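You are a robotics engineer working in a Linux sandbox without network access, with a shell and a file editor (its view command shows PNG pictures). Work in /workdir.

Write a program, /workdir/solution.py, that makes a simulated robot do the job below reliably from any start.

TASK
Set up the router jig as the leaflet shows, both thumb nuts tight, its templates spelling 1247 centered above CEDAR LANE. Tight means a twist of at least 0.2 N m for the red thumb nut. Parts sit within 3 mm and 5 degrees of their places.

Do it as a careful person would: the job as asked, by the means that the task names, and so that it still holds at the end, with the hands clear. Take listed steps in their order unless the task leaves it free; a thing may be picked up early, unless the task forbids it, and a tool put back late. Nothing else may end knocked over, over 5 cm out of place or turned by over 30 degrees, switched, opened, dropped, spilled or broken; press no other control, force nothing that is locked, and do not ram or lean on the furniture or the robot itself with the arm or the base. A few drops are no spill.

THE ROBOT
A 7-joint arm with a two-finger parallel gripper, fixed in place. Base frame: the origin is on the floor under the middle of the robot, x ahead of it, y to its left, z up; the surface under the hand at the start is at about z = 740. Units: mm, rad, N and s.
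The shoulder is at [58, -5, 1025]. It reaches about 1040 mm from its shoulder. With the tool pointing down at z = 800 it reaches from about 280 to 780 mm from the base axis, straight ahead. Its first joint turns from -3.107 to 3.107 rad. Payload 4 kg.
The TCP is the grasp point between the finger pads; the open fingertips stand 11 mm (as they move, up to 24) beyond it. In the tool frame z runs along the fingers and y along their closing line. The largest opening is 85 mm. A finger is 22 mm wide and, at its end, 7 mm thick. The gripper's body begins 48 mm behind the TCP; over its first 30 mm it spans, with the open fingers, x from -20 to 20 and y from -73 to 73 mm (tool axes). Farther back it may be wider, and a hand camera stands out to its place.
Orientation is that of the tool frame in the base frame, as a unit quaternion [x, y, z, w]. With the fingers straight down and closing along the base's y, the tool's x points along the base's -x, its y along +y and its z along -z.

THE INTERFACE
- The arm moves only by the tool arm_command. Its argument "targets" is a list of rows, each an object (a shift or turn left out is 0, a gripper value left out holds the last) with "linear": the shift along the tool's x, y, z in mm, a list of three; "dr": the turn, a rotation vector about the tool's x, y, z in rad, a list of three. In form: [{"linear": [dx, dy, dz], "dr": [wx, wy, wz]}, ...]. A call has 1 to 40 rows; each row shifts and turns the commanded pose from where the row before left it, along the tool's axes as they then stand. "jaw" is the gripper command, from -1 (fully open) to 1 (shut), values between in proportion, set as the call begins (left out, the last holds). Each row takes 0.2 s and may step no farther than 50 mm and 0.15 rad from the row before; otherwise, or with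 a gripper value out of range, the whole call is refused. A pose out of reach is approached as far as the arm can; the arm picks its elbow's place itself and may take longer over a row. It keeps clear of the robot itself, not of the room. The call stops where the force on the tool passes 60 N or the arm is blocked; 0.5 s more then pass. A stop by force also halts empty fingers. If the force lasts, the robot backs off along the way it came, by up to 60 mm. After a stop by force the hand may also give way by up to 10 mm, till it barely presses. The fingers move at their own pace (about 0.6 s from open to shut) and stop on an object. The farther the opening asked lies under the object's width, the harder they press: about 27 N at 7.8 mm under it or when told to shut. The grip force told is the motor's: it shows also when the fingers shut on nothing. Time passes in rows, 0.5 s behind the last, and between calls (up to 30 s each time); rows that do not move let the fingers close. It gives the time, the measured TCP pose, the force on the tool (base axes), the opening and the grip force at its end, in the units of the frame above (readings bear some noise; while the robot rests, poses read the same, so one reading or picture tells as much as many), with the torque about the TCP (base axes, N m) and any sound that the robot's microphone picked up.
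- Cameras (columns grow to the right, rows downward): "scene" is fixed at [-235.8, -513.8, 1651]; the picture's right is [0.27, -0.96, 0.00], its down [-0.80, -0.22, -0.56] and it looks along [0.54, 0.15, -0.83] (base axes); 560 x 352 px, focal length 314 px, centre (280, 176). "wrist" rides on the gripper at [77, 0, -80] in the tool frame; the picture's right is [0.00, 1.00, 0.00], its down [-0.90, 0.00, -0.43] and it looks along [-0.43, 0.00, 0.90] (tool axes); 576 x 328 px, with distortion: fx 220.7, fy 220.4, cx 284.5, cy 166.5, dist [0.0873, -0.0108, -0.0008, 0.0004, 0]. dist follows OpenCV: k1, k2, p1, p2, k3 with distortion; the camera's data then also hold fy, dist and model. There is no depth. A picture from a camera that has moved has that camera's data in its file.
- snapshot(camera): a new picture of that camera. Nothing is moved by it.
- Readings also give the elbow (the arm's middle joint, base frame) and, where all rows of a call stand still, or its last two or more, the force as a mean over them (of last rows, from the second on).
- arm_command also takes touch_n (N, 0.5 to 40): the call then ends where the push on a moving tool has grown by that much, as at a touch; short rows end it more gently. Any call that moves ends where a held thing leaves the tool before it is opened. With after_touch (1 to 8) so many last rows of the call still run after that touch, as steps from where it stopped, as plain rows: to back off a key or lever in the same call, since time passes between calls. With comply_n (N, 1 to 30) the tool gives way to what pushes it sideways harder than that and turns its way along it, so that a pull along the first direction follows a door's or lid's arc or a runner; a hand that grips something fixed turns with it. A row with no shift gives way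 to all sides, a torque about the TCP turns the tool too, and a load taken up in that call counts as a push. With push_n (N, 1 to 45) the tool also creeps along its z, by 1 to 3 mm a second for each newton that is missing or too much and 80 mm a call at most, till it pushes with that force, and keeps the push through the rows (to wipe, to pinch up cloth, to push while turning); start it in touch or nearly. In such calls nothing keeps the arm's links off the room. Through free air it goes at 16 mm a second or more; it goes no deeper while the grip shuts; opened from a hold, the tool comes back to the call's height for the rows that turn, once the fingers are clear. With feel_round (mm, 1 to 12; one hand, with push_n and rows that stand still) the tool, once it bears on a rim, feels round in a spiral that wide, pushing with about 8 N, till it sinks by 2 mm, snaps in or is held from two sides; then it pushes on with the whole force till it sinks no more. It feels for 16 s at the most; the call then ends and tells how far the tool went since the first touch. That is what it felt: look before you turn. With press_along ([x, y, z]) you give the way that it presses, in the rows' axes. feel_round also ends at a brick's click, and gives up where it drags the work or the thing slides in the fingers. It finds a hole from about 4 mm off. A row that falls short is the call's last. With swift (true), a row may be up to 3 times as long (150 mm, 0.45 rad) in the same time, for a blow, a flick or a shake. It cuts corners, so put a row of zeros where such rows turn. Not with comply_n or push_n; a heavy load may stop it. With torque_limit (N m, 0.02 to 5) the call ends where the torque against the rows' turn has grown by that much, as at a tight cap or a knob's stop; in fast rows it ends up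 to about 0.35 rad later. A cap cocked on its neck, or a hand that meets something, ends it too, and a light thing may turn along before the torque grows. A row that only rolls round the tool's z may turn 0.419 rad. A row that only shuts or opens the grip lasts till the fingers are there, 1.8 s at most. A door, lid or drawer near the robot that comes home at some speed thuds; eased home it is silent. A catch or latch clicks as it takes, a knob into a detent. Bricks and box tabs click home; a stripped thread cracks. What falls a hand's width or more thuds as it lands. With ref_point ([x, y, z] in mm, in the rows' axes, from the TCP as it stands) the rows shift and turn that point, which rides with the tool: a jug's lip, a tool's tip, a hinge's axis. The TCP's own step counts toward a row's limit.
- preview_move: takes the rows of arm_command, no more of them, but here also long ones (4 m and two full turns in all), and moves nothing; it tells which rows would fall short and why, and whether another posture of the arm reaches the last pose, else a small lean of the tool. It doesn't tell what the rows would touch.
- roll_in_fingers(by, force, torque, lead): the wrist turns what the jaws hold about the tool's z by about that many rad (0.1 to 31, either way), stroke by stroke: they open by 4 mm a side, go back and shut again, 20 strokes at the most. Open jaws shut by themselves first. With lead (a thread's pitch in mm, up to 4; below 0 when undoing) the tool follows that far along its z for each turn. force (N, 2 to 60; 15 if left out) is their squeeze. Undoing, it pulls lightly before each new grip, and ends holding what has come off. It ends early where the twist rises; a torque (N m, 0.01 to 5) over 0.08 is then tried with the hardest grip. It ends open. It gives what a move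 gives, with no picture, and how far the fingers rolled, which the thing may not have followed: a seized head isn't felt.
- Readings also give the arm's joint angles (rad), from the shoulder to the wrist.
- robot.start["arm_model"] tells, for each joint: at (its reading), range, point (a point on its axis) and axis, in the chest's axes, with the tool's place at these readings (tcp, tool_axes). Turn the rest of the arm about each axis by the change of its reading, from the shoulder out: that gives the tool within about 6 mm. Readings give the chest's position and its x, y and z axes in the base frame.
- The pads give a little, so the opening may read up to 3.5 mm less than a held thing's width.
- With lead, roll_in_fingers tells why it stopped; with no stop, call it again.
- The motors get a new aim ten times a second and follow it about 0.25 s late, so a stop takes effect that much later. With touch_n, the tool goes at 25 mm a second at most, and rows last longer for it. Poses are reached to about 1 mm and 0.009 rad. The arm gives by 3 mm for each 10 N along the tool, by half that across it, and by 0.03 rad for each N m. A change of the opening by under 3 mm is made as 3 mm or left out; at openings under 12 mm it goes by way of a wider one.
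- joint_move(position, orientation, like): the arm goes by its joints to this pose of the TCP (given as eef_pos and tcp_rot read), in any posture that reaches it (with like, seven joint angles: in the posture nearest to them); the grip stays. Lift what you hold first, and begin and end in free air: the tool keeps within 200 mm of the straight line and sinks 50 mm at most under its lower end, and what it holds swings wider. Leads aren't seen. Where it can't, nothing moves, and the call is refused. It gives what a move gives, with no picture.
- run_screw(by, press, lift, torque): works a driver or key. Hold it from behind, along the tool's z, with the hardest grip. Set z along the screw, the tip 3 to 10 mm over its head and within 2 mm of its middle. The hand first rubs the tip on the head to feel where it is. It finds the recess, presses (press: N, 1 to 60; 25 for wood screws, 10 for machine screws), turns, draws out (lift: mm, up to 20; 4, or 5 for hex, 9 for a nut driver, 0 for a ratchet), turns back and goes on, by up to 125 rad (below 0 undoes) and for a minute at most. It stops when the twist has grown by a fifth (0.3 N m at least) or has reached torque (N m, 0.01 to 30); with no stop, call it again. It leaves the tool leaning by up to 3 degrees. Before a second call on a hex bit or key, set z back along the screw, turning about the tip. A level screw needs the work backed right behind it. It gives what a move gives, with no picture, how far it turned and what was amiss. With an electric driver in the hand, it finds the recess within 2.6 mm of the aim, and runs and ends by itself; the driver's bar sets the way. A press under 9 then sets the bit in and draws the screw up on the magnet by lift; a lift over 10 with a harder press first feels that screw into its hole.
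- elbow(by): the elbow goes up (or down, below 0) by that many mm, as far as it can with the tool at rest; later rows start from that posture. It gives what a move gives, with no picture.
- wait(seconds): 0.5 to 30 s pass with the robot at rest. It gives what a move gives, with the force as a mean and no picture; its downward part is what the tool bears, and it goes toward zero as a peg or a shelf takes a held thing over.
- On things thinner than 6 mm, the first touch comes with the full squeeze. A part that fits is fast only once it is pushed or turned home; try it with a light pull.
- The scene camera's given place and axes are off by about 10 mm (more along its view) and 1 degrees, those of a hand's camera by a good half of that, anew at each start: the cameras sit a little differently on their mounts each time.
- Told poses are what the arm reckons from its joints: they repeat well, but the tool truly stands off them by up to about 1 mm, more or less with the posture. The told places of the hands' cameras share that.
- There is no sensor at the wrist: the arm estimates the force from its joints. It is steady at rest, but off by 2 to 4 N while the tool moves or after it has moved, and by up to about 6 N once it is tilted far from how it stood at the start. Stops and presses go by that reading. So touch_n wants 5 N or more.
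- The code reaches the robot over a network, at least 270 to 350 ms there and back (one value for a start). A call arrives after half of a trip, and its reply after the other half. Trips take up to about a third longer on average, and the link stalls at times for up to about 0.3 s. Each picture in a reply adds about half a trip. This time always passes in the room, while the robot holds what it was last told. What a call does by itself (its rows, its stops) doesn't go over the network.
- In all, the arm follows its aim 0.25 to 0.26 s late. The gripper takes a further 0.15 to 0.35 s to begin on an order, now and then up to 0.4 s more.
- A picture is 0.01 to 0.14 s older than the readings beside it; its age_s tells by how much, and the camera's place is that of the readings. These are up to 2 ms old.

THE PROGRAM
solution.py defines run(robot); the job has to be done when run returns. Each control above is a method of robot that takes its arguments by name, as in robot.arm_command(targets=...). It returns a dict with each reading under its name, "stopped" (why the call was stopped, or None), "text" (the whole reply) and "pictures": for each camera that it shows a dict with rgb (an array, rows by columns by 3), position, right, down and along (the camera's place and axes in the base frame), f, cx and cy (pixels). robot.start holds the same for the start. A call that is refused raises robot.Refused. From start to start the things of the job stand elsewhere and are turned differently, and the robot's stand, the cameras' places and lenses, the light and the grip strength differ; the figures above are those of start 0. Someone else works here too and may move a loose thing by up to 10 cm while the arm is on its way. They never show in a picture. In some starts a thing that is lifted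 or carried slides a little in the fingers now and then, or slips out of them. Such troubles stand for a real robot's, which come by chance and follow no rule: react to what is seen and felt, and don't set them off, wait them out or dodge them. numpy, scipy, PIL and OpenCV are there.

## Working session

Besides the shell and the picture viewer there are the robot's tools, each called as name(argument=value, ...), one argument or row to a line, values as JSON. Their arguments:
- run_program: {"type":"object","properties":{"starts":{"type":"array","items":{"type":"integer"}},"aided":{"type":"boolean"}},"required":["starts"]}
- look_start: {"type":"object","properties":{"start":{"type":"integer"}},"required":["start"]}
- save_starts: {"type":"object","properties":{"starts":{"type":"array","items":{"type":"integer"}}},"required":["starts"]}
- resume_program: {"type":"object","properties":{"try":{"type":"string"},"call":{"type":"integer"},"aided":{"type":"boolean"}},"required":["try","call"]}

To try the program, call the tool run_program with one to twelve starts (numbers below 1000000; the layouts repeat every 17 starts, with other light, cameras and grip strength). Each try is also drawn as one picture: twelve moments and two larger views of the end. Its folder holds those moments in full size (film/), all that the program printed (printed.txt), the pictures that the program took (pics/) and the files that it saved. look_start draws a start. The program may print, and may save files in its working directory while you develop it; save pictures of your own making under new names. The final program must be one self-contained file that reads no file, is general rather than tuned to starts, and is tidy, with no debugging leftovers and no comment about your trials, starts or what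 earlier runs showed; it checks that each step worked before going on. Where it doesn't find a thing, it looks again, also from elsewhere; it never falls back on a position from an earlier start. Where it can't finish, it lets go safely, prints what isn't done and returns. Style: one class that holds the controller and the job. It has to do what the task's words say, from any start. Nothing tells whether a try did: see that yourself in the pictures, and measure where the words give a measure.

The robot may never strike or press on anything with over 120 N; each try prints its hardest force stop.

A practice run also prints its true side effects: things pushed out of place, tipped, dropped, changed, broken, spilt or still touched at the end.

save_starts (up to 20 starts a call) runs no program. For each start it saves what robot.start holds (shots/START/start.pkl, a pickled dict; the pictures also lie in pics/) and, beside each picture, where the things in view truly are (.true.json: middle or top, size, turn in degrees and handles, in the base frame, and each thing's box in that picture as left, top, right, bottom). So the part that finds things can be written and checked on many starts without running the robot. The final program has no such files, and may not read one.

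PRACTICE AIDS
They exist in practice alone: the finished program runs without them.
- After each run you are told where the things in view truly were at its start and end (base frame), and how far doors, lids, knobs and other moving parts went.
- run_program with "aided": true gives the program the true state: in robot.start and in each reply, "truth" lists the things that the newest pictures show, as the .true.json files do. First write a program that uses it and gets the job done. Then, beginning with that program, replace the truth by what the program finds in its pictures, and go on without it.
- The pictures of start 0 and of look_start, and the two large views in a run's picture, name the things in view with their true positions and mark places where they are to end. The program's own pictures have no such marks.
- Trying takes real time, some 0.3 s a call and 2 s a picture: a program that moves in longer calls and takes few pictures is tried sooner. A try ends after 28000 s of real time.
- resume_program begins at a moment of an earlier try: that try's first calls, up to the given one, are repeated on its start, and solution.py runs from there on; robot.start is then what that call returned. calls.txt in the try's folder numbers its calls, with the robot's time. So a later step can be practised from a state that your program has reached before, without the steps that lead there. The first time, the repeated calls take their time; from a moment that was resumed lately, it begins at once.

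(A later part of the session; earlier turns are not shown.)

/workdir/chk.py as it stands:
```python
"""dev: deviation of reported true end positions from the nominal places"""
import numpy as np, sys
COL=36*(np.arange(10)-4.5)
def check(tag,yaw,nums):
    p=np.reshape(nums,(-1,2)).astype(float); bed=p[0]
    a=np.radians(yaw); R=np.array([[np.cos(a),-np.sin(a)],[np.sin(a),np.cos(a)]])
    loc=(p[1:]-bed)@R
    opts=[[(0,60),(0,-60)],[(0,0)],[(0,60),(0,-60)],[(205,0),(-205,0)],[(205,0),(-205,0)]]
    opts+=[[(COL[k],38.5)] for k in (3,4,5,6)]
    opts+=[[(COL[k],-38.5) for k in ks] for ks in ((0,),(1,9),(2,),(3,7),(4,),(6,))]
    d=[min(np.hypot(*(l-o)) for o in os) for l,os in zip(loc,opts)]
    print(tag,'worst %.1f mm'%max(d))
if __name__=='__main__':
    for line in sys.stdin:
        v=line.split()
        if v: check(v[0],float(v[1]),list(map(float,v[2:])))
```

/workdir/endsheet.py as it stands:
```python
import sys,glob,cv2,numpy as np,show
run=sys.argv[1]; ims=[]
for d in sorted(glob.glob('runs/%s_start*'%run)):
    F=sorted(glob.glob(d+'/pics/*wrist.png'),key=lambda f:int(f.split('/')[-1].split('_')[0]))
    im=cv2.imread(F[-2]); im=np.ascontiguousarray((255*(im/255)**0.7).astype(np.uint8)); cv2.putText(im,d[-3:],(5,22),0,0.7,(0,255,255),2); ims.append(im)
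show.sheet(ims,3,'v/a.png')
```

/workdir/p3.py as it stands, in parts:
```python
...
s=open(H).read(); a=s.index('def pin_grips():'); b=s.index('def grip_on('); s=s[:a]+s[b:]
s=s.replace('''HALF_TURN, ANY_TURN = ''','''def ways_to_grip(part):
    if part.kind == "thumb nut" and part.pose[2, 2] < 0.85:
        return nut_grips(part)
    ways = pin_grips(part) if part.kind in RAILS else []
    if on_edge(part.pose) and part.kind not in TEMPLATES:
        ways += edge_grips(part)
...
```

View /workdir/v/a.png

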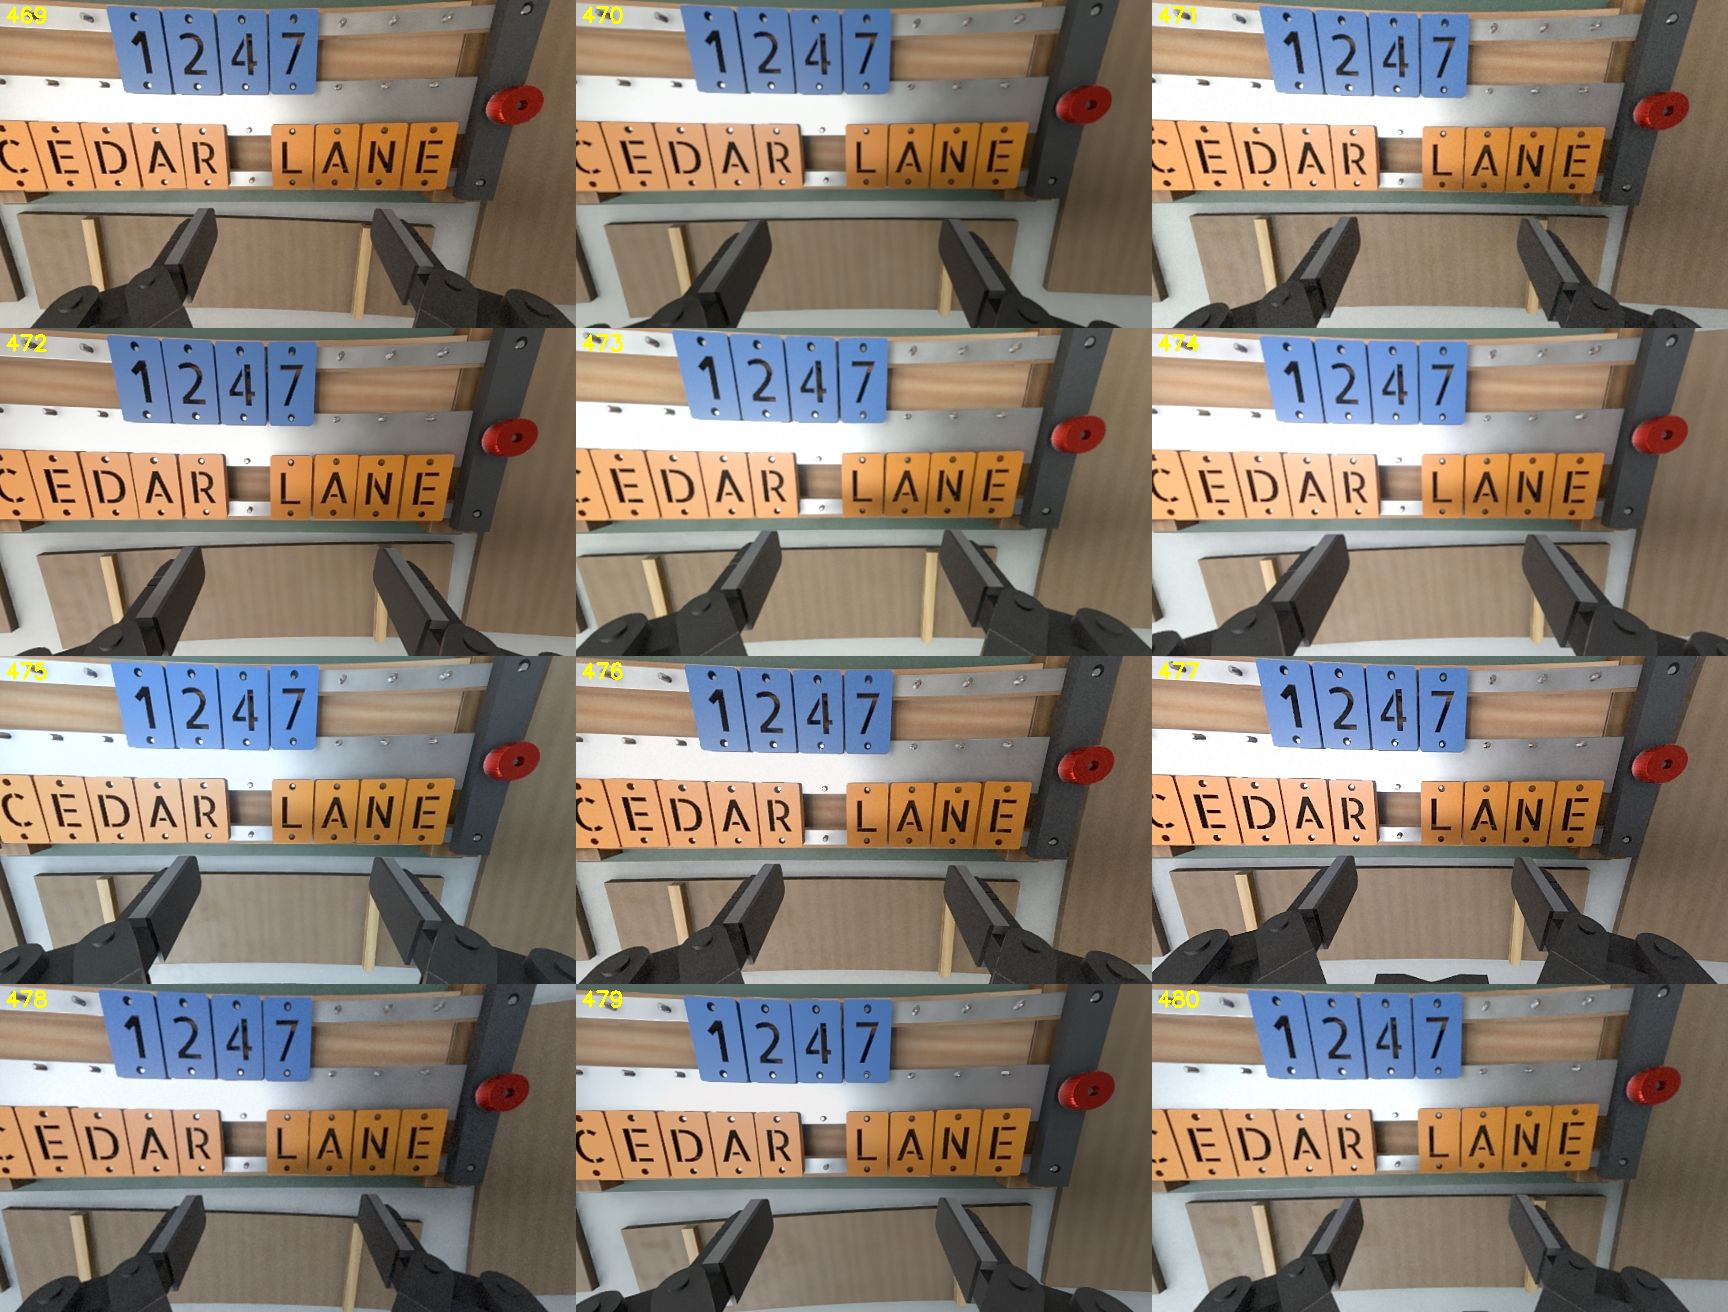

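View /workdir/runs/059_start475/film.png

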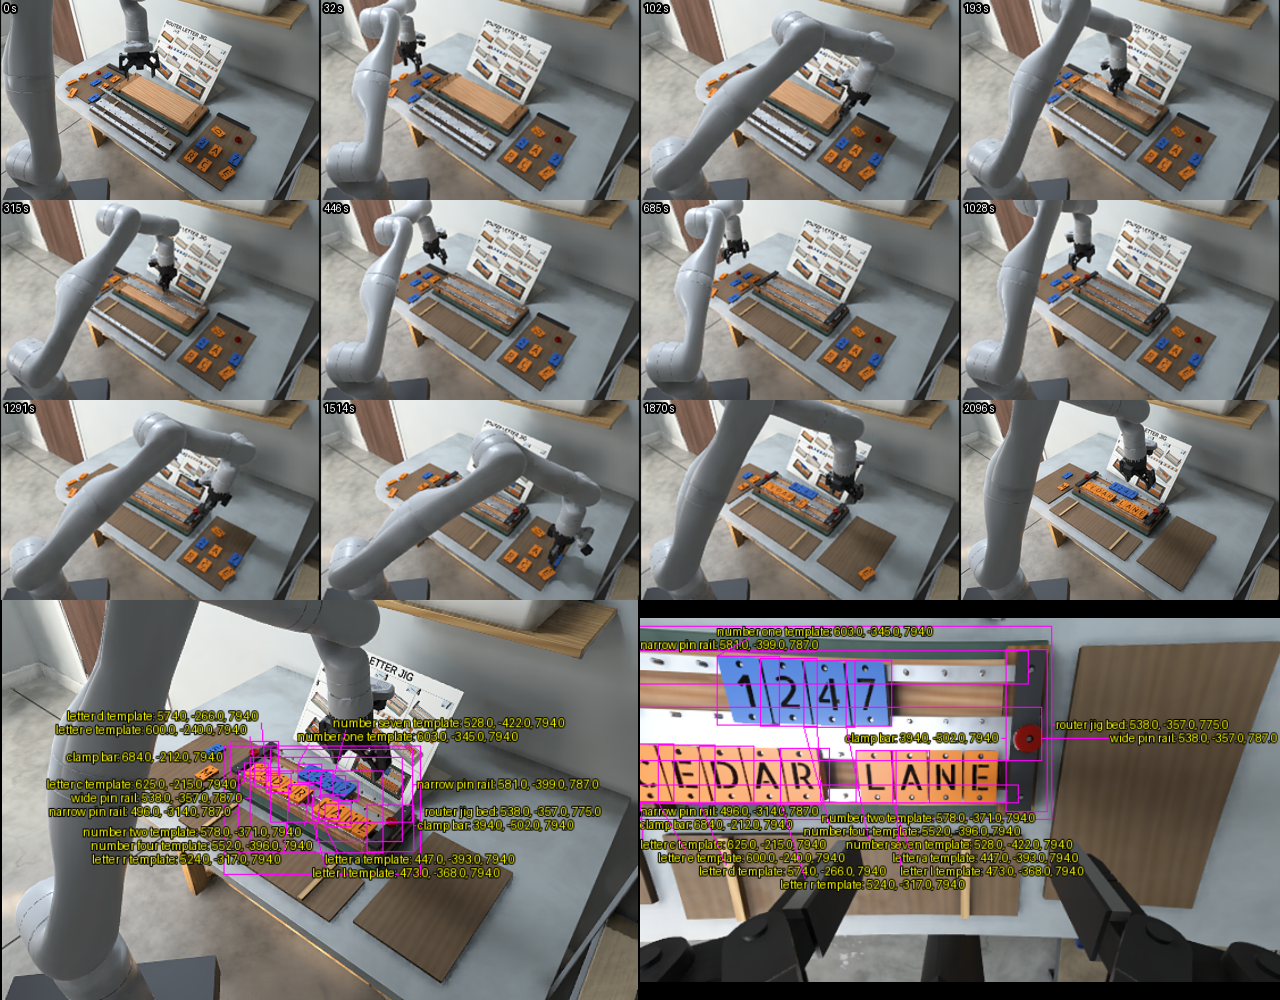

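```bash
cd /workdir; sed -i 's/F\[-2\]/F[int(sys.argv[2])]/' endsheet.py; python endsheet.py 059 -4; python - <<'E'
import cv2
im=cv2.imread('/workdir/v/a.png'); cv2.imwrite('/workdir/v/a.png',cv2.resize(im,None,fx=.7,fy=.7,interpolation=cv2.INTER_AREA))
E
```

```text
(no output)
```

View /workdir/v/a.png

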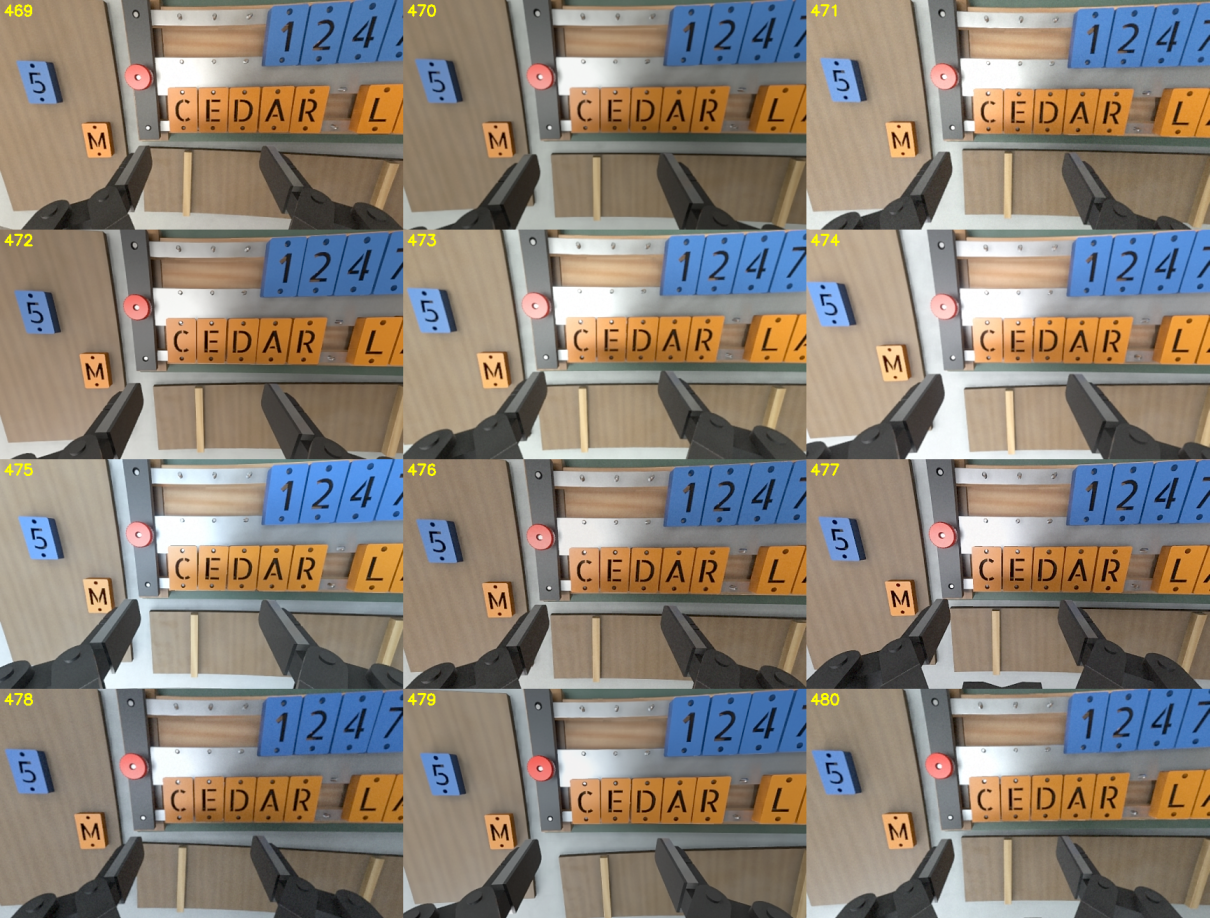

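run_program(
  starts=[481,482,483,484,485,486,487,488,489,490,491,492],
)

```text
start 481: the program ran to its end; ended at 1909 s after 689 calls; force stops 0; side effects: none; picture: runs/060_start481/film.png
truly, at the start (base frame, mm): router jig bed middle [361.0, -393.0, 775.0], turned -135.0 degrees; narrow pin rail middle [194.0, -239.0, 764.0], turned -134.0 degrees; wide pin rail middle [231.0, -275.0, 764.0], turned -134.0 degrees; narrow pin rail middle [268.0, -311.0, 764.0], turned -134.0 degrees; clamp bar middle [657.0, -186.0, 753.0], turned 135.0 degrees; clamp bar middle [132.0, -753.0, 753.0], turned 44.0 degrees; number one template middle [547.0, -76.0, 753.0], turned -135.0 degrees; number two template middle [189.0, -653.0, 753.0], turned 7.0 degrees; number four template middle [446.0, -60.0, 753.0], turned -135.0 degrees; number seven template middle [27.0, -672.0, 753.0], turned -28.0 degrees; letter c template middle [-14.0, -520.0, 753.0], turned -135.0 degrees; letter e template middle [530.0, 43.0, 753.0], turned 93.0 degrees; letter d template middle [146.0, -594.0, 753.0], turned -135.0 degrees; letter a template middle [552.0, -174.0, 753.0], turned -74.0 degrees; letter r template middle [29.0, -477.0, 753.0], turned -135.0 degrees; letter l template middle [468.0, 0.0, 753.0], turned 42.0 degrees
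truly, at the end (base frame, mm): router jig bed middle [361.0, -393.0, 775.0], turned -135.0 degrees; narrow pin rail middle [319.0, -350.0, 787.0], turned -135.0 degrees; wide pin rail middle [360.0, -392.0, 787.0], turned -135.0 degrees; narrow pin rail middle [404.0, -434.0, 787.0], turned -135.0 degrees; clamp bar middle [506.0, -247.0, 794.0], turned 45.0 degrees; clamp bar middle [217.0, -537.0, 794.0], turned 45.0 degrees; number one template middle [426.0, -381.0, 794.0], turned -135.0 degrees; number two template middle [401.0, -406.0, 794.0], turned -135.0 degrees; number four template middle [375.0, -432.0, 794.0], turned -135.0 degrees; number seven template middle [350.0, -457.0, 794.0], turned -135.0 degrees; letter c template middle [448.0, -250.0, 794.0], turned -135.0 degrees; letter e template middle [423.0, -276.0, 794.0], turned -135.0 degrees; letter d template middle [397.0, -301.0, 794.0], turned -135.0 degrees; letter a template middle [270.0, -428.0, 794.0], turned -137.0 degrees; letter r template middle [346.0, -352.0, 794.0], turned -135.0 degrees; letter l template middle [296.0, -403.0, 794.0], turned -135.0 degrees
The jig is set up: 1247 above CEDAR LANE, both nuts tight.

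start 482: the program ran to its end; ended at 1922 s after 724 calls; force stops 0; side effects: none; picture: runs/060_start482/film.png
truly, at the start (base frame, mm): router jig bed middle [413.0, -365.0, 775.0], turned -135.0 degrees; narrow pin rail middle [213.0, -198.0, 764.0], turned -136.0 degrees; wide pin rail middle [248.0, -234.0, 764.0], turned -136.0 degrees; narrow pin rail middle [284.0, -271.0, 764.0], turned -136.0 degrees; clamp bar middle [755.0, -112.0, 753.0], turned -74.0 degrees; clamp bar middle [190.0, -653.0, 753.0], turned 135.0 degrees; number one template middle [582.0, -40.0, 753.0], turned -135.0 degrees; number two template middle [122.0, -500.0, 753.0], turned -135.0 degrees; number four template middle [432.0, -32.0, 751.0], turned 40.0 degrees; number seven template middle [0.0, -561.0, 753.0], turned -126.0 degrees; letter c template middle [22.0, -484.0, 753.0], turned -135.0 degrees; letter e template middle [561.0, 107.0, 753.0], turned 131.0 degrees; letter d template middle [50.0, -620.0, 753.0], turned 148.0 degrees; letter a template middle [598.0, -142.0, 753.0], turned -135.0 degrees; letter r template middle [64.0, -442.0, 753.0], turned -135.0 degrees; letter l template middle [482.0, 18.0, 753.0], turned 175.0 degrees
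truly, at the end (base frame, mm): router jig bed middle [413.0, -365.0, 775.0], turned -135.0 degrees; narrow pin rail middle [371.0, -323.0, 787.0], turned -135.0 degrees; wide pin rail middle [413.0, -364.0, 787.0], turned -135.0 degrees; narrow pin rail middle [456.0, -407.0, 787.0], turned -135.0 degrees; clamp bar middle [558.0, -220.0, 794.0], turned -135.0 degrees; clamp bar middle [269.0, -510.0, 794.0], turned -135.0 degrees; number one template middle [478.0, -353.0, 794.0], turned -135.0 degrees; number two template middle [453.0, -379.0, 794.0], turned -135.0 degrees; number four template middle [428.0, -404.0, 794.0], turned -135.0 degrees; number seven template middle [402.0, -430.0, 794.0], turned -135.0 degrees; letter c template middle [500.0, -223.0, 794.0], turned -135.0 degrees; letter e template middle [475.0, -248.0, 794.0], turned -134.0 degrees; letter d template middle [449.0, -274.0, 794.0], turned -135.0 degrees; letter a template middle [322.0, -401.0, 794.0], turned -135.0 degrees; letter r template middle [398.0, -324.0, 794.0], turned -135.0 degrees; letter l template middle [347.0, -376.0, 794.0], turned -135.0 degrees
The thumb nut takes another try, as a move was stopped: the held thing left the tool; the commanded pose is now the measured one.
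The letter D takes another try, as a move was stopped: the held thing left the tool; the commanded pose is now the measured one.
The jig is set up: 1247 above CEDAR LANE, both nuts tight.

start 483: the program ran to its end; ended at 1656 s after 638 calls; force stops 0; side effects: none; picture: runs/060_start483/film.png
truly, at the start (base frame, mm): router jig bed middle [397.0, -428.0, 775.0], turned -135.0 degrees; narrow pin rail middle [235.0, -247.0, 764.0], turned -137.0 degrees; wide pin rail middle [269.0, -285.0, 764.0], turned -137.0 degrees; narrow pin rail middle [304.0, -323.0, 764.0], turned -137.0 degrees; clamp bar middle [731.0, -240.0, 752.0], turned -172.0 degrees; clamp bar middle [194.0, -713.0, 753.0], turned 139.0 degrees; number one template middle [592.0, -87.0, 753.0], turned -90.0 degrees; number two template middle [116.0, -565.0, 753.0], turned -131.0 degrees; number four template middle [482.0, -95.0, 753.0], turned -135.0 degrees; number seven template middle [41.0, -686.0, 753.0], turned 139.0 degrees; letter c template middle [15.0, -556.0, 753.0], turned -131.0 degrees; letter e template middle [612.0, 4.0, 751.0], turned 170.0 degrees; letter d template middle [179.0, -620.0, 753.0], turned -131.0 degrees; letter a template middle [598.0, -212.0, 753.0], turned -135.0 degrees; letter r template middle [55.0, -511.0, 753.0], turned -131.0 degrees; letter l template middle [524.0, -53.0, 753.0], turned -135.0 degrees
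truly, at the end (base frame, mm): router jig bed middle [397.0, -428.0, 775.0], turned -135.0 degrees; narrow pin rail middle [355.0, -385.0, 787.0], turned -135.0 degrees; wide pin rail middle [397.0, -428.0, 787.0], turned -135.0 degrees; narrow pin rail middle [440.0, -470.0, 787.0], turned -135.0 degrees; clamp bar middle [543.0, -283.0, 794.0], turned -135.0 degrees; clamp bar middle [252.0, -572.0, 794.0], turned -135.0 degrees; number one template middle [462.0, -416.0, 794.0], turned -135.0 degrees; number two template middle [437.0, -442.0, 794.0], turned -135.0 degrees; number four template middle [411.0, -467.0, 794.0], turned -135.0 degrees; number seven template middle [386.0, -493.0, 794.0], turned -135.0 degrees; letter c template middle [484.0, -286.0, 794.0], turned -135.0 degrees; letter e template middle [459.0, -311.0, 794.0], turned -135.0 degrees; letter d template middle [434.0, -337.0, 794.0], turned -136.0 degrees; letter a template middle [408.0, -362.0, 794.0], turned -135.0 degrees; letter r template middle [383.0, -388.0, 794.0], turned -135.0 degrees; letter l template middle [332.0, -439.0, 794.0], turned -135.0 degrees
The jig is set up: 1247 above CEDAR LANE, both nuts tight.

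start 484: the program ran to its end; ended at 1877 s after 679 calls; force stops 0; side effects: none; picture: runs/060_start484/film.png
truly, at the start (base frame, mm): router jig bed middle [432.0, -322.0, 775.0], turned -135.0 degrees; narrow pin rail middle [259.0, -172.0, 764.0], turned -136.0 degrees; wide pin rail middle [295.0, -209.0, 764.0], turned -136.0 degrees; narrow pin rail middle [330.0, -246.0, 764.0], turned -136.0 degrees; clamp bar middle [785.0, -89.0, 753.0], turned -55.0 degrees; clamp bar middle [240.0, -632.0, 753.0], turned 136.0 degrees; number one template middle [617.0, -5.0, 753.0], turned -135.0 degrees; number two template middle [170.0, -480.0, 753.0], turned -134.0 degrees; number four template middle [501.0, 14.0, 753.0], turned 123.0 degrees; number seven template middle [86.0, -566.0, 753.0], turned -134.0 degrees; letter c template middle [69.0, -466.0, 753.0], turned -134.0 degrees; letter e template middle [590.0, 166.0, 750.0], turned -158.0 degrees; letter d template middle [214.0, -581.0, 753.0], turned -59.0 degrees; letter a template middle [634.0, -106.0, 753.0], turned -135.0 degrees; letter r template middle [72.0, -386.0, 751.0], turned -37.0 degrees; letter l template middle [574.0, 79.0, 753.0], turned -170.0 degrees
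truly, at the end (base frame, mm): router jig bed middle [432.0, -322.0, 775.0], turned -135.0 degrees; narrow pin rail middle [389.0, -280.0, 787.0], turned -135.0 degrees; wide pin rail middle [432.0, -322.0, 787.0], turned -135.0 degrees; narrow pin rail middle [474.0, -365.0, 787.0], turned -135.0 degrees; clamp bar middle [577.0, -178.0, 794.0], turned -135.0 degrees; clamp bar middle [286.0, -468.0, 794.0], turned -135.0 degrees; number one template middle [497.0, -311.0, 794.0], turned -135.0 degrees; number two template middle [472.0, -337.0, 794.0], turned -135.0 degrees; number four template middle [446.0, -362.0, 794.0], turned -135.0 degrees; number seven template middle [420.0, -387.0, 794.0], turned -135.0 degrees; letter c template middle [520.0, -181.0, 794.0], turned -135.0 degrees; letter e template middle [494.0, -206.0, 794.0], turned -135.0 degrees; letter d template middle [469.0, -232.0, 794.0], turned -135.0 degrees; letter a template middle [341.0, -359.0, 794.0], turned -135.0 degrees; letter r template middle [418.0, -283.0, 794.0], turned -135.0 degrees; letter l template middle [367.0, -333.0, 794.0], turned -135.0 degrees
The thumb nut takes another try, as it is no longer where it was.
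The jig is set up: 1247 above CEDAR LANE, both nuts tight.

start 485: the program ran to its end; ended at 1806 s after 706 calls; force stops 0; side effects: none; picture: runs/060_start485/film.png
truly, at the start (base frame, mm): router jig bed middle [326.0, -428.0, 775.0], turned -135.0 degrees; narrow pin rail middle [140.0, -270.0, 764.0], turned -134.0 degrees; wide pin rail middle [177.0, -305.0, 764.0], turned -134.0 degrees; narrow pin rail middle [214.0, -340.0, 764.0], turned -134.0 degrees; clamp bar middle [621.0, -221.0, 753.0], turned 135.0 degrees; clamp bar middle [174.0, -720.0, 752.0], turned 95.0 degrees; number one template middle [511.0, -111.0, 753.0], turned -135.0 degrees; number two template middle [51.0, -571.0, 753.0], turned -135.0 degrees; number four template middle [411.0, -96.0, 753.0], turned -135.0 degrees; number seven template middle [-33.0, -655.0, 753.0], turned -135.0 degrees; letter c template middle [-49.0, -555.0, 753.0], turned -135.0 degrees; letter e template middle [496.0, -11.0, 753.0], turned -135.0 degrees; letter d template middle [72.0, -788.0, 753.0], turned 41.0 degrees; letter a template middle [527.0, -212.0, 753.0], turned -135.0 degrees; letter r template middle [-31.0, -497.0, 753.0], turned 37.0 degrees; letter l template middle [417.0, -10.0, 751.0], turned -116.0 degrees
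truly, at the end (base frame, mm): router jig bed middle [326.0, -428.0, 775.0], turned -135.0 degrees; narrow pin rail middle [284.0, -386.0, 787.0], turned -135.0 degrees; wide pin rail middle [327.0, -428.0, 787.0], turned -135.0 degrees; narrow pin rail middle [368.0, -470.0, 787.0], turned -135.0 degrees; clamp bar middle [471.0, -284.0, 794.0], turned 45.0 degrees; clamp bar middle [181.0, -573.0, 794.0], turned -135.0 degrees; number one template middle [391.0, -417.0, 794.0], turned -135.0 degrees; number two template middle [366.0, -442.0, 794.0], turned -135.0 degrees; number four template middle [340.0, -468.0, 794.0], turned -135.0 degrees; number seven template middle [315.0, -493.0, 794.0], turned -135.0 degrees; letter c template middle [414.0, -286.0, 794.0], turned -135.0 degrees; letter e template middle [388.0, -311.0, 794.0], turned -135.0 degrees; letter d template middle [363.0, -337.0, 794.0], turned -135.0 degrees; letter a template middle [235.0, -464.0, 794.0], turned -135.0 degrees; letter r template middle [312.0, -388.0, 794.0], turned -135.0 degrees; letter l template middle [261.0, -439.0, 794.0], turned -135.0 degrees
The narrow rail takes another try, as a move was stopped: stopped in row 4: the held thing left the tool; the commanded pose is now the measured one.
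The letter L takes another try, as a move was stopped: the held thing left the tool; the commanded pose is now the measured one.
The jig is set up: 1247 above CEDAR LANE, both nuts tight.

start 486: the program ran to its end; ended at 1887 s after 711 calls; force stops 0; side effects: none; picture: runs/060_start486/film.png
truly, at the start (base frame, mm): router jig bed middle [432.0, -393.0, 775.0], turned -135.0 degrees; narrow pin rail middle [279.0, -218.0, 764.0], turned -137.0 degrees; wide pin rail middle [314.0, -256.0, 764.0], turned -137.0 degrees; narrow pin rail middle [348.0, -293.0, 764.0], turned -137.0 degrees; clamp bar middle [774.0, -191.0, 752.0], turned -100.0 degrees; clamp bar middle [260.0, -693.0, 753.0], turned 156.0 degrees; number one template middle [617.0, -76.0, 753.0], turned -135.0 degrees; number two template middle [174.0, -539.0, 753.0], turned 126.0 degrees; number four template middle [473.0, -23.0, 750.0], turned 160.0 degrees; number seven template middle [73.0, -620.0, 753.0], turned -135.0 degrees; letter c template middle [57.0, -520.0, 753.0], turned -135.0 degrees; letter e template middle [613.0, 73.0, 751.0], turned 124.0 degrees; letter d template middle [216.0, -594.0, 753.0], turned -135.0 degrees; letter a template middle [634.0, -177.0, 753.0], turned -135.0 degrees; letter r template middle [100.0, -477.0, 753.0], turned -135.0 degrees; letter l template middle [559.0, -18.0, 753.0], turned -135.0 degrees
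truly, at the end (base frame, mm): router jig bed middle [432.0, -392.0, 775.0], turned -135.0 degrees; narrow pin rail middle [389.0, -350.0, 787.0], turned -135.0 degrees; wide pin rail middle [433.0, -392.0, 787.0], turned -135.0 degrees; narrow pin rail middle [474.0, -434.0, 787.0], turned -135.0 degrees; clamp bar middle [576.0, -248.0, 794.0], turned -135.0 degrees; clamp bar middle [288.0, -538.0, 794.0], turned -135.0 degrees; number one template middle [497.0, -381.0, 794.0], turned -135.0 degrees; number two template middle [472.0, -407.0, 794.0], turned -135.0 degrees; number four template middle [446.0, -433.0, 794.0], turned -135.0 degrees; number seven template middle [421.0, -458.0, 794.0], turned -135.0 degrees; letter c template middle [519.0, -251.0, 794.0], turned -135.0 degrees; letter e template middle [494.0, -276.0, 794.0], turned -134.0 degrees; letter d template middle [468.0, -302.0, 794.0], turned -135.0 degrees; letter a template middle [341.0, -429.0, 794.0], turned -135.0 degrees; letter r template middle [417.0, -353.0, 794.0], turned -135.0 degrees; letter l template middle [367.0, -404.0, 794.0], turned -135.0 degrees
The letter N takes another try, as a move was stopped: stopped in row 1: the held thing left the tool; the commanded pose is now the measured one.
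The jig is set up: 1247 above CEDAR LANE, both nuts tight.

start 487: the program ran to its end; ended at 2220 s after 793 calls; force stops 0; side effects: none; picture: runs/060_start487/film.png
truly, at the start (base frame, mm): router jig bed middle [483.0, 78.0, 775.0], turned -90.0 degrees; narrow pin rail middle [248.0, 78.0, 764.0], turned -90.0 degrees; wide pin rail middle [299.0, 78.0, 764.0], turned -90.0 degrees; narrow pin rail middle [350.0, 78.0, 764.0], turned -90.0 degrees; clamp bar middle [578.0, 414.0, 751.0], turned -7.0 degrees; clamp bar middle [554.0, -282.0, 753.0], turned -179.0 degrees; number one template middle [390.0, 433.0, 753.0], turned -90.0 degrees; number two template middle [352.0, -218.0, 753.0], turned 167.0 degrees; number four template middle [281.0, 369.0, 753.0], turned 55.0 degrees; number seven template middle [398.0, -344.0, 753.0], turned -89.0 degrees; letter c template middle [316.0, -285.0, 753.0], turned -89.0 degrees; letter e template middle [274.0, 527.0, 753.0], turned -163.0 degrees; letter d template middle [480.0, -223.0, 753.0], turned -89.0 degrees; letter a template middle [518.0, 523.0, 753.0], turned 177.0 degrees; letter r template middle [285.0, -222.0, 753.0], turned 176.0 degrees; letter l template middle [308.0, 433.0, 753.0], turned -90.0 degrees
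truly, at the end (base frame, mm): router jig bed middle [484.0, 78.0, 775.0], turned -90.0 degrees; narrow pin rail middle [424.0, 77.0, 787.0], turned -90.0 degrees; wide pin rail middle [483.0, 77.0, 787.0], turned -90.0 degrees; narrow pin rail middle [542.0, 77.0, 787.0], turned -90.0 degrees; clamp bar middle [484.0, -127.0, 794.0], turned -90.0 degrees; clamp bar middle [484.0, 283.0, 794.0], turned -90.0 degrees; number one template middle [521.0, 132.0, 794.0], turned -90.0 degrees; number two template middle [522.0, 95.0, 794.0], turned -90.0 degrees; number four template middle [520.0, 60.0, 794.0], turned -90.0 degrees; number seven template middle [522.0, 23.0, 794.0], turned -89.0 degrees; letter c template middle [446.0, 240.0, 794.0], turned -90.0 degrees; letter e template middle [445.0, 203.0, 794.0], turned -90.0 degrees; letter d template middle [445.0, 167.0, 794.0], turned -90.0 degrees; letter a template middle [445.0, 131.0, 794.0], turned -90.0 degrees; letter r template middle [446.0, 95.0, 794.0], turned -90.0 degrees; letter l template middle [446.0, 23.0, 794.0], turned -90.0 degrees
The digit 1 takes another try, as it is not seen under the hand.
The digit 1 takes another try, as it is no longer where it was.
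The jig is set up: 1247 above CEDAR LANE, both nuts tight.

start 488: the program ran to its end; ended at 1833 s after 667 calls; force stops 0; side effects: none; picture: runs/060_start488/film.png
truly, at the start (base frame, mm): router jig bed middle [483.0, -22.0, 775.0], turned -90.0 degrees; narrow pin rail middle [258.0, -36.0, 764.0], turned -90.0 degrees; wide pin rail middle [308.0, -36.0, 764.0], turned -90.0 degrees; narrow pin rail middle [360.0, -36.0, 764.0], turned -90.0 degrees; clamp bar middle [560.0, 357.0, 753.0], turned -159.0 degrees; clamp bar middle [546.0, -377.0, 753.0], turned 180.0 degrees; number one template middle [390.0, 333.0, 753.0], turned -90.0 degrees; number two template middle [390.0, -317.0, 753.0], turned -90.0 degrees; number four template middle [304.0, 249.0, 753.0], turned -144.0 degrees; number seven template middle [390.0, -437.0, 753.0], turned -90.0 degrees; letter c template middle [308.0, -377.0, 753.0], turned -90.0 degrees; letter e template middle [308.0, 393.0, 753.0], turned -90.0 degrees; letter d template middle [473.0, -317.0, 753.0], turned -90.0 degrees; letter a template middle [473.0, 273.0, 753.0], turned -90.0 degrees; letter r template middle [291.0, -322.0, 753.0], turned 111.0 degrees; letter l template middle [308.0, 333.0, 753.0], turned -90.0 degrees
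truly, at the end (base frame, mm): router jig bed middle [483.0, -22.0, 775.0], turned -90.0 degrees; narrow pin rail middle [423.0, -22.0, 787.0], turned -90.0 degrees; wide pin rail middle [482.0, -23.0, 787.0], turned -90.0 degrees; narrow pin rail middle [543.0, -22.0, 787.0], turned -90.0 degrees; clamp bar middle [483.0, 182.0, 794.0], turned 90.0 degrees; clamp bar middle [482.0, -227.0, 794.0], turned -90.0 degrees; number one template middle [521.0, 31.0, 794.0], turned -90.0 degrees; number two template middle [521.0, -4.0, 794.0], turned -90.0 degrees; number four template middle [521.0, -40.0, 794.0], turned -90.0 degrees; number seven template middle [521.0, -76.0, 794.0], turned -90.0 degrees; letter c template middle [444.0, 140.0, 794.0], turned -90.0 degrees; letter e template middle [445.0, 104.0, 794.0], turned -90.0 degrees; letter d template middle [444.0, 68.0, 794.0], turned -90.0 degrees; letter a template middle [444.0, -112.0, 794.0], turned -90.0 degrees; letter r template middle [444.0, -4.0, 794.0], turned -90.0 degrees; letter l template middle [444.0, -76.0, 794.0], turned -90.0 degrees
The jig is set up: 1247 above CEDAR LANE, both nuts tight.

start 489: the program ran to its end; ended at 1762 s after 653 calls; force stops 0; side effects: none; picture: runs/060_start489/film.png
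truly, at the start (base frame, mm): router jig bed middle [432.0, -322.0, 775.0], turned -135.0 degrees; narrow pin rail middle [261.0, -168.0, 764.0], turned -133.0 degrees; wide pin rail middle [298.0, -203.0, 764.0], turned -133.0 degrees; narrow pin rail middle [335.0, -238.0, 764.0], turned -133.0 degrees; clamp bar middle [799.0, -35.0, 752.0], turned 109.0 degrees; clamp bar middle [225.0, -617.0, 753.0], turned 135.0 degrees; number one template middle [617.0, -5.0, 753.0], turned -135.0 degrees; number two template middle [158.0, -465.0, 753.0], turned -135.0 degrees; number four template middle [499.0, 0.0, 753.0], turned -83.0 degrees; number seven template middle [78.0, -558.0, 753.0], turned 101.0 degrees; letter c template middle [98.0, -431.0, 753.0], turned -54.0 degrees; letter e template middle [602.0, 95.0, 753.0], turned -135.0 degrees; letter d template middle [179.0, -554.0, 753.0], turned 141.0 degrees; letter a template middle [652.0, -151.0, 753.0], turned -60.0 degrees; letter r template middle [64.0, -362.0, 750.0], turned -25.0 degrees; letter l template middle [559.0, 53.0, 753.0], turned -135.0 degrees
truly, at the end (base frame, mm): router jig bed middle [432.0, -322.0, 775.0], turned -135.0 degrees; narrow pin rail middle [390.0, -279.0, 787.0], turned -135.0 degrees; wide pin rail middle [432.0, -323.0, 787.0], turned -135.0 degrees; narrow pin rail middle [474.0, -365.0, 787.0], turned -135.0 degrees; clamp bar middle [287.0, -466.0, 794.0], turned 45.0 degrees; clamp bar middle [578.0, -177.0, 794.0], turned -135.0 degrees; number one template middle [498.0, -311.0, 794.0], turned -135.0 degrees; number two template middle [472.0, -336.0, 794.0], turned -135.0 degrees; number four template middle [446.0, -362.0, 794.0], turned -135.0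 degrees; number seven template middle [421.0, -387.0, 794.0], turned -135.0 degrees; letter c template middle [520.0, -180.0, 794.0], turned -135.0 degrees; letter e template middle [494.0, -206.0, 794.0], turned -135.0 degrees; letter d template middle [469.0, -231.0, 794.0], turned -135.0 degrees; letter a template middle [443.0, -257.0, 794.0], turned -135.0 degrees; letter r template middle [418.0, -282.0, 794.0], turned -135.0 degrees; letter l template middle [367.0, -333.0, 794.0], turned -135.0 degrees
The jig is set up: 1247 above CEDAR LANE, both nuts tight.

start 490: the program ran to its end; ended at 1914 s after 720 calls; force stops 0; side effects: none; picture: runs/060_start490/film.png
truly, at the start (base frame, mm): router jig bed middle [467.0, -357.0, 775.0], turned -135.0 degrees; narrow pin rail middle [312.0, -179.0, 764.0], turned -134.0 degrees; wide pin rail middle [349.0, -215.0, 764.0], turned -134.0 degrees; narrow pin rail middle [385.0, -250.0, 764.0], turned -134.0 degrees; clamp bar middle [763.0, -151.0, 753.0], turned 135.0 degrees; clamp bar middle [222.0, -713.0, 753.0], turned -67.0 degrees; number one template middle [653.0, -40.0, 753.0], turned -135.0 degrees; number two template middle [193.0, -500.0, 753.0], turned -135.0 degrees; number four template middle [552.0, -25.0, 753.0], turned -135.0 degrees; number seven template middle [108.0, -585.0, 753.0], turned -135.0 degrees; letter c template middle [93.0, -484.0, 753.0], turned -135.0 degrees; letter e template middle [625.0, 86.0, 753.0], turned -129.0 degrees; letter d template middle [233.0, -564.0, 753.0], turned 89.0 degrees; letter a template middle [669.0, -141.0, 753.0], turned -135.0 degrees; letter r template middle [135.0, -442.0, 753.0], turned -135.0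 degrees; letter l template middle [595.0, 18.0, 753.0], turned -135.0 degrees
truly, at the end (base frame, mm): router jig bed middle [468.0, -357.0, 775.0], turned -135.0 degrees; narrow pin rail middle [425.0, -314.0, 787.0], turned -135.0 degrees; wide pin rail middle [467.0, -357.0, 787.0], turned -135.0 degrees; narrow pin rail middle [510.0, -399.0, 787.0], turned -135.0 degrees; clamp bar middle [613.0, -212.0, 794.0], turned 45.0 degrees; clamp bar middle [323.0, -501.0, 794.0], turned 45.0 degrees; number one template middle [533.0, -346.0, 794.0], turned -135.0 degrees; number two template middle [507.0, -371.0, 794.0], turned -135.0 degrees; number four template middle [482.0, -396.0, 794.0], turned -135.0 degrees; number seven template middle [457.0, -422.0, 794.0], turned -135.0 degrees; letter c template middle [555.0, -215.0, 794.0], turned -135.0 degrees; letter e template middle [529.0, -240.0, 794.0], turned -135.0 degrees; letter d template middle [504.0, -266.0, 794.0], turned -135.0 degrees; letter a template middle [478.0, -292.0, 794.0], turned -135.0 degrees; letter r template middle [453.0, -317.0, 794.0], turned -135.0 degrees; letter l template middle [402.0, -367.0, 794.0], turned -135.0 degrees
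The digit 1 takes another try, as it is no longer where it was.
The letter N takes another try, as the fingers did not close on it.
The letter N takes another try, as it is no longer where it was.
The jig is set up: 1247 above CEDAR LANE, both nuts tight.

start 491: the program ran to its end; ended at 1846 s after 693 calls; force stops 0; side effects: none; picture: runs/060_start491/film.png
truly, at the start (base frame, mm): router jig bed middle [467.0, -357.0, 775.0], turned -135.0 degrees; narrow pin rail middle [289.0, -204.0, 764.0], turned -133.0 degrees; wide pin rail middle [326.0, -239.0, 764.0], turned -133.0 degrees; narrow pin rail middle [364.0, -274.0, 764.0], turned -133.0 degrees; clamp bar middle [852.0, -101.0, 753.0], turned 149.0 degrees; clamp bar middle [238.0, -711.0, 753.0], turned -64.0 degrees; number one template middle [668.0, -38.0, 753.0], turned -133.0 degrees; number two template middle [311.0, -616.0, 753.0], turned -79.0 degrees; number four template middle [541.0, -6.0, 753.0], turned 166.0 degrees; number seven template middle [101.0, -587.0, 753.0], turned -134.0 degrees; letter c template middle [83.0, -487.0, 753.0], turned -134.0 degrees; letter e template middle [611.0, 108.0, 750.0], turned 56.0 degrees; letter d template middle [203.0, -603.0, 753.0], turned -24.0 degrees; letter a template middle [677.0, -152.0, 753.0], turned -54.0 degrees; letter r template middle [124.0, -444.0, 753.0], turned -134.0 degrees; letter l template middle [608.0, 18.0, 753.0], turned -133.0 degrees
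truly, at the end (base frame, mm): router jig bed middle [467.0, -357.0, 775.0], turned -135.0 degrees; narrow pin rail middle [425.0, -315.0, 787.0], turned -135.0 degrees; wide pin rail middle [468.0, -357.0, 787.0], turned -135.0 degrees; narrow pin rail middle [510.0, -399.0, 787.0], turned -135.0 degrees; clamp bar middle [612.0, -211.0, 794.0], turned 45.0 degrees; clamp bar middle [322.0, -502.0, 794.0], turned 45.0 degrees; number one template middle [532.0, -346.0, 794.0], turned -135.0 degrees; number two template middle [507.0, -371.0, 794.0], turned -135.0 degrees; number four template middle [482.0, -397.0, 794.0], turned -135.0 degrees; number seven template middle [456.0, -422.0, 794.0], turned -135.0 degrees; letter c template middle [555.0, -215.0, 794.0], turned -135.0 degrees; letter e template middle [529.0, -241.0, 794.0], turned -135.0 degrees; letter d template middle [504.0, -266.0, 794.0], turned -135.0 degrees; letter a template middle [376.0, -393.0, 794.0], turned -135.0 degrees; letter r template middle [453.0, -317.0, 794.0], turned -135.0 degrees; letter l template middle [402.0, -368.0, 794.0], turned -135.0 degrees
The digit 7 takes another try, as a move was stopped: stopped in row 4: the held thing left the tool; the commanded pose is now the measured one.
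The jig is set up: 1247 above CEDAR LANE, both nuts tight.

start 492: the program ran to its end; ended at 2067 s after 808 calls; force stops 0; side effects: none; picture: runs/060_start492/film.png
truly, at the start (base frame, mm): router jig bed middle [538.0, -357.0, 775.0], turned -135.0 degrees; narrow pin rail middle [372.0, -191.0, 764.0], turned -135.0 degrees; wide pin rail middle [408.0, -227.0, 764.0], turned -135.0 degrees; narrow pin rail middle [510.0, -217.0, 762.0], turned -136.0 degrees; clamp bar middle [834.0, -151.0, 753.0], turned 135.0 degrees; clamp bar middle [369.0, -671.0, 749.0], turned 135.0 degrees; number one template middle [723.0, -40.0, 753.0], turned -135.0 degrees; number two template middle [264.0, -504.0, 753.0], turned -137.0 degrees; number four template middle [597.0, -44.0, 753.0], turned 46.0 degrees; number seven template middle [175.0, -609.0, 753.0], turned -138.0 degrees; letter c template middle [164.0, -486.0, 753.0], turned -137.0 degrees; letter e template middle [744.0, 89.0, 750.0], turned -148.0 degrees; letter d template middle [314.0, -586.0, 753.0], turned -64.0 degrees; letter a template middle [740.0, -142.0, 753.0], turned -135.0 degrees; letter r template middle [207.0, -445.0, 753.0], turned -137.0 degrees; letter l template middle [650.0, 69.0, 753.0], turned -117.0 degrees
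truly, at the end (base frame, mm): router jig bed middle [538.0, -357.0, 775.0], turned -135.0 degrees; narrow pin rail middle [496.0, -316.0, 787.0], turned -135.0 degrees; wide pin rail middle [538.0, -358.0, 787.0], turned -135.0 degrees; narrow pin rail middle [579.0, -399.0, 787.0], turned -135.0 degrees; clamp bar middle [684.0, -212.0, 794.0], turned 45.0 degrees; clamp bar middle [393.0, -503.0, 794.0], turned -135.0 degrees; number one template middle [603.0, -346.0, 794.0], turned -135.0 degrees; number two template middle [578.0, -371.0, 794.0], turned -135.0 degrees; number four template middle [552.0, -397.0, 794.0], turned -135.0 degrees; number seven template middle [527.0, -422.0, 794.0], turned -135.0 degrees; letter c template middle [626.0, -216.0, 794.0], turned -135.0 degrees; letter e template middle [600.0, -241.0, 794.0], turned -135.0 degrees; letter d template middle [574.0, -267.0, 794.0], turned -135.0 degrees; letter a template middle [549.0, -292.0, 794.0], turned -135.0 degrees; letter r template middle [524.0, -318.0, 794.0], turned -136.0 degrees; letter l template middle [473.0, -368.0, 794.0], turned -134.0 degrees
The wide rail takes another try, as a move was stopped: stopped in row 11: the held thing left the tool; the commanded pose is now the measured one.
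The wide rail takes another try, as the fingers did not close on it.
The wide rail takes another try, as a move was stopped: stopped in row 8: the held thing left the tool; the commanded pose is now the measured one.
The letter L takes another try, as a move was stopped: the held thing left the tool; the commanded pose is now the measured one.
The jig is set up: 1247 above CEDAR LANE, both nuts tight.
```

```bash
cd /workdir; python chk.py <<'E'
481 -135 361 -393  319 -350 360 -392 404 -434 506 -247 217 -537 426 -381 401 -406 375 -432 350 -457 448 -250 423 -276 397 -301 270 -428 346 -352 296 -403
482 -135 413 -365  371 -323 413 -364 456 -407 558 -220 269 -510 478 -353 453 -379 428 -404 402 -430 500 -223 475 -248 449 -274 322 -401 398 -324 347 -376
483 -135 397 -428  355 -385 397 -428 440 -470 543 -283 252 -572 462 -416 437 -442 411 -467 386 -493 484 -286 459 -311 434 -337 408 -362 383 -388 332 -439
484 -135 432 -322  389 -280 432 -322 474 -365 577 -178 286 -468 497 -311 472 -337 446 -362 420 -387 520 -181 494 -206 469 -232 341 -359 418 -283 367 -333
485 -135 326 -428  284 -386 327 -428 368 -470 471 -284 181 -573 391 -417 366 -442 340 -468 315 -493 414 -286 388 -311 363 -337 235 -464 312 -388 261 -439
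486 -135 432 -392  389 -350 433 -392 474 -434 576 -248 288 -538 497 -381 472 -407 446 -433 421 -458 519 -251 494 -276 468 -302 341 -429 417 -353 367 -404
487 -90 484 78  424 77 483 77 542 77 484 -127 484 283 521 132 522 95 520 60 522 23 446 240 445 203 445 167 445 131 446 95 446 23
488 -90 483 -22  423 -22 482 -23 543 -22 483 182 482 -227 521 31 521 -4 521 -40 521 -76 444 140 445 104 444 68 444 -112 444 -4 444 -76
489 -135 432 -322  390 -279 432 -323 474 -365 287 -466 578 -177 498 -311 472 -336 446 -362 421 -387 520 -180 494 -206 469 -231 443 -257 418 -282 367 -333
490 -135 468 -357  425 -314 467 -357 510 -399 613 -212 323 -501 533 -346 507 -371 482 -396 457 -422 555 -215 529 -240 504 -266 478 -292 453 -317 402 -367
491 -135 467 -357  425 -315 468 -357 510 -399 612 -211 322 -502 532 -346 507 -371 482 -397 456 -422 555 -215 529 -241 504 -266 376 -393 453 -317 402 -368
492 -135 538 -357  496 -316 538 -358 579 -399 684 -212 393 -503 603 -346 578 -371 552 -397 527 -422 626 -216 600 -241 574 -267 549 -292 524 -318 473 -368
E
python endsheet.py 060 -4; cp v/a.png v/l.png; python endsheet.py 060 -2; python - <<'E'
import cv2,numpy as np
a,b=[cv2.resize(cv2.imread('/workdir/v/%s.png'%n),None,fx=.62,fy=.62,interpolation=cv2.INTER_AREA) for n in 'la']
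cv2.imwrite('/workdir/v/a.png',np.vstack([a,b]))
E
cmp solution.py runs/060_start492/solution.py && echo same
cat runs/059_start4*/printed.txt runs/060_start4*/printed.txt | grep -E "left the tool|slipped" | cut -d, -f1 | sort | uniq -c
grep -l -E "left the tool|slipped" runs/059_start4*/printed.txt runs/060_start4*/printed.txt | wc -l; grep -l -E "no longer" runs/059_start4*/printed.txt runs/060_start4*/printed.txt; grep -c "did not close" runs/059_start4*/printed.txt runs/060_start4*/printed.txt | grep -v :0
```

```text
481 worst 1.5 mm
482 worst 1.2 mm
483 worst 1.1 mm
484 worst 1.5 mm
485 worst 1.0 mm
486 worst 1.4 mm
487 worst 2.5 mm
488 worst 1.4 mm
489 worst 1.0 mm
490 worst 1.1 mm
491 worst 1.0 mm
492 worst 1.5 mm
same
      1 The clamp bar takes another try
      1 The digit 4 takes another try
      1 The digit 7 takes another try
      1 The letter A takes another try
      1 The letter D takes another try
      2 The letter L takes another try
      1 The letter N takes another try
      1 The narrow rail takes another try
      1 The thumb nut takes another try
      2 The wide rail takes another try
8
runs/059_start471/printed.txt
runs/059_start472/printed.txt
runs/059_start475/printed.txt
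runs/060_start484/printed.txt
runs/060_start487/printed.txt
runs/060_start490/printed.txt
runs/059_start475/printed.txt:1
runs/060_start490/printed.txt:1
runs/060_start492/printed.txt:1
```

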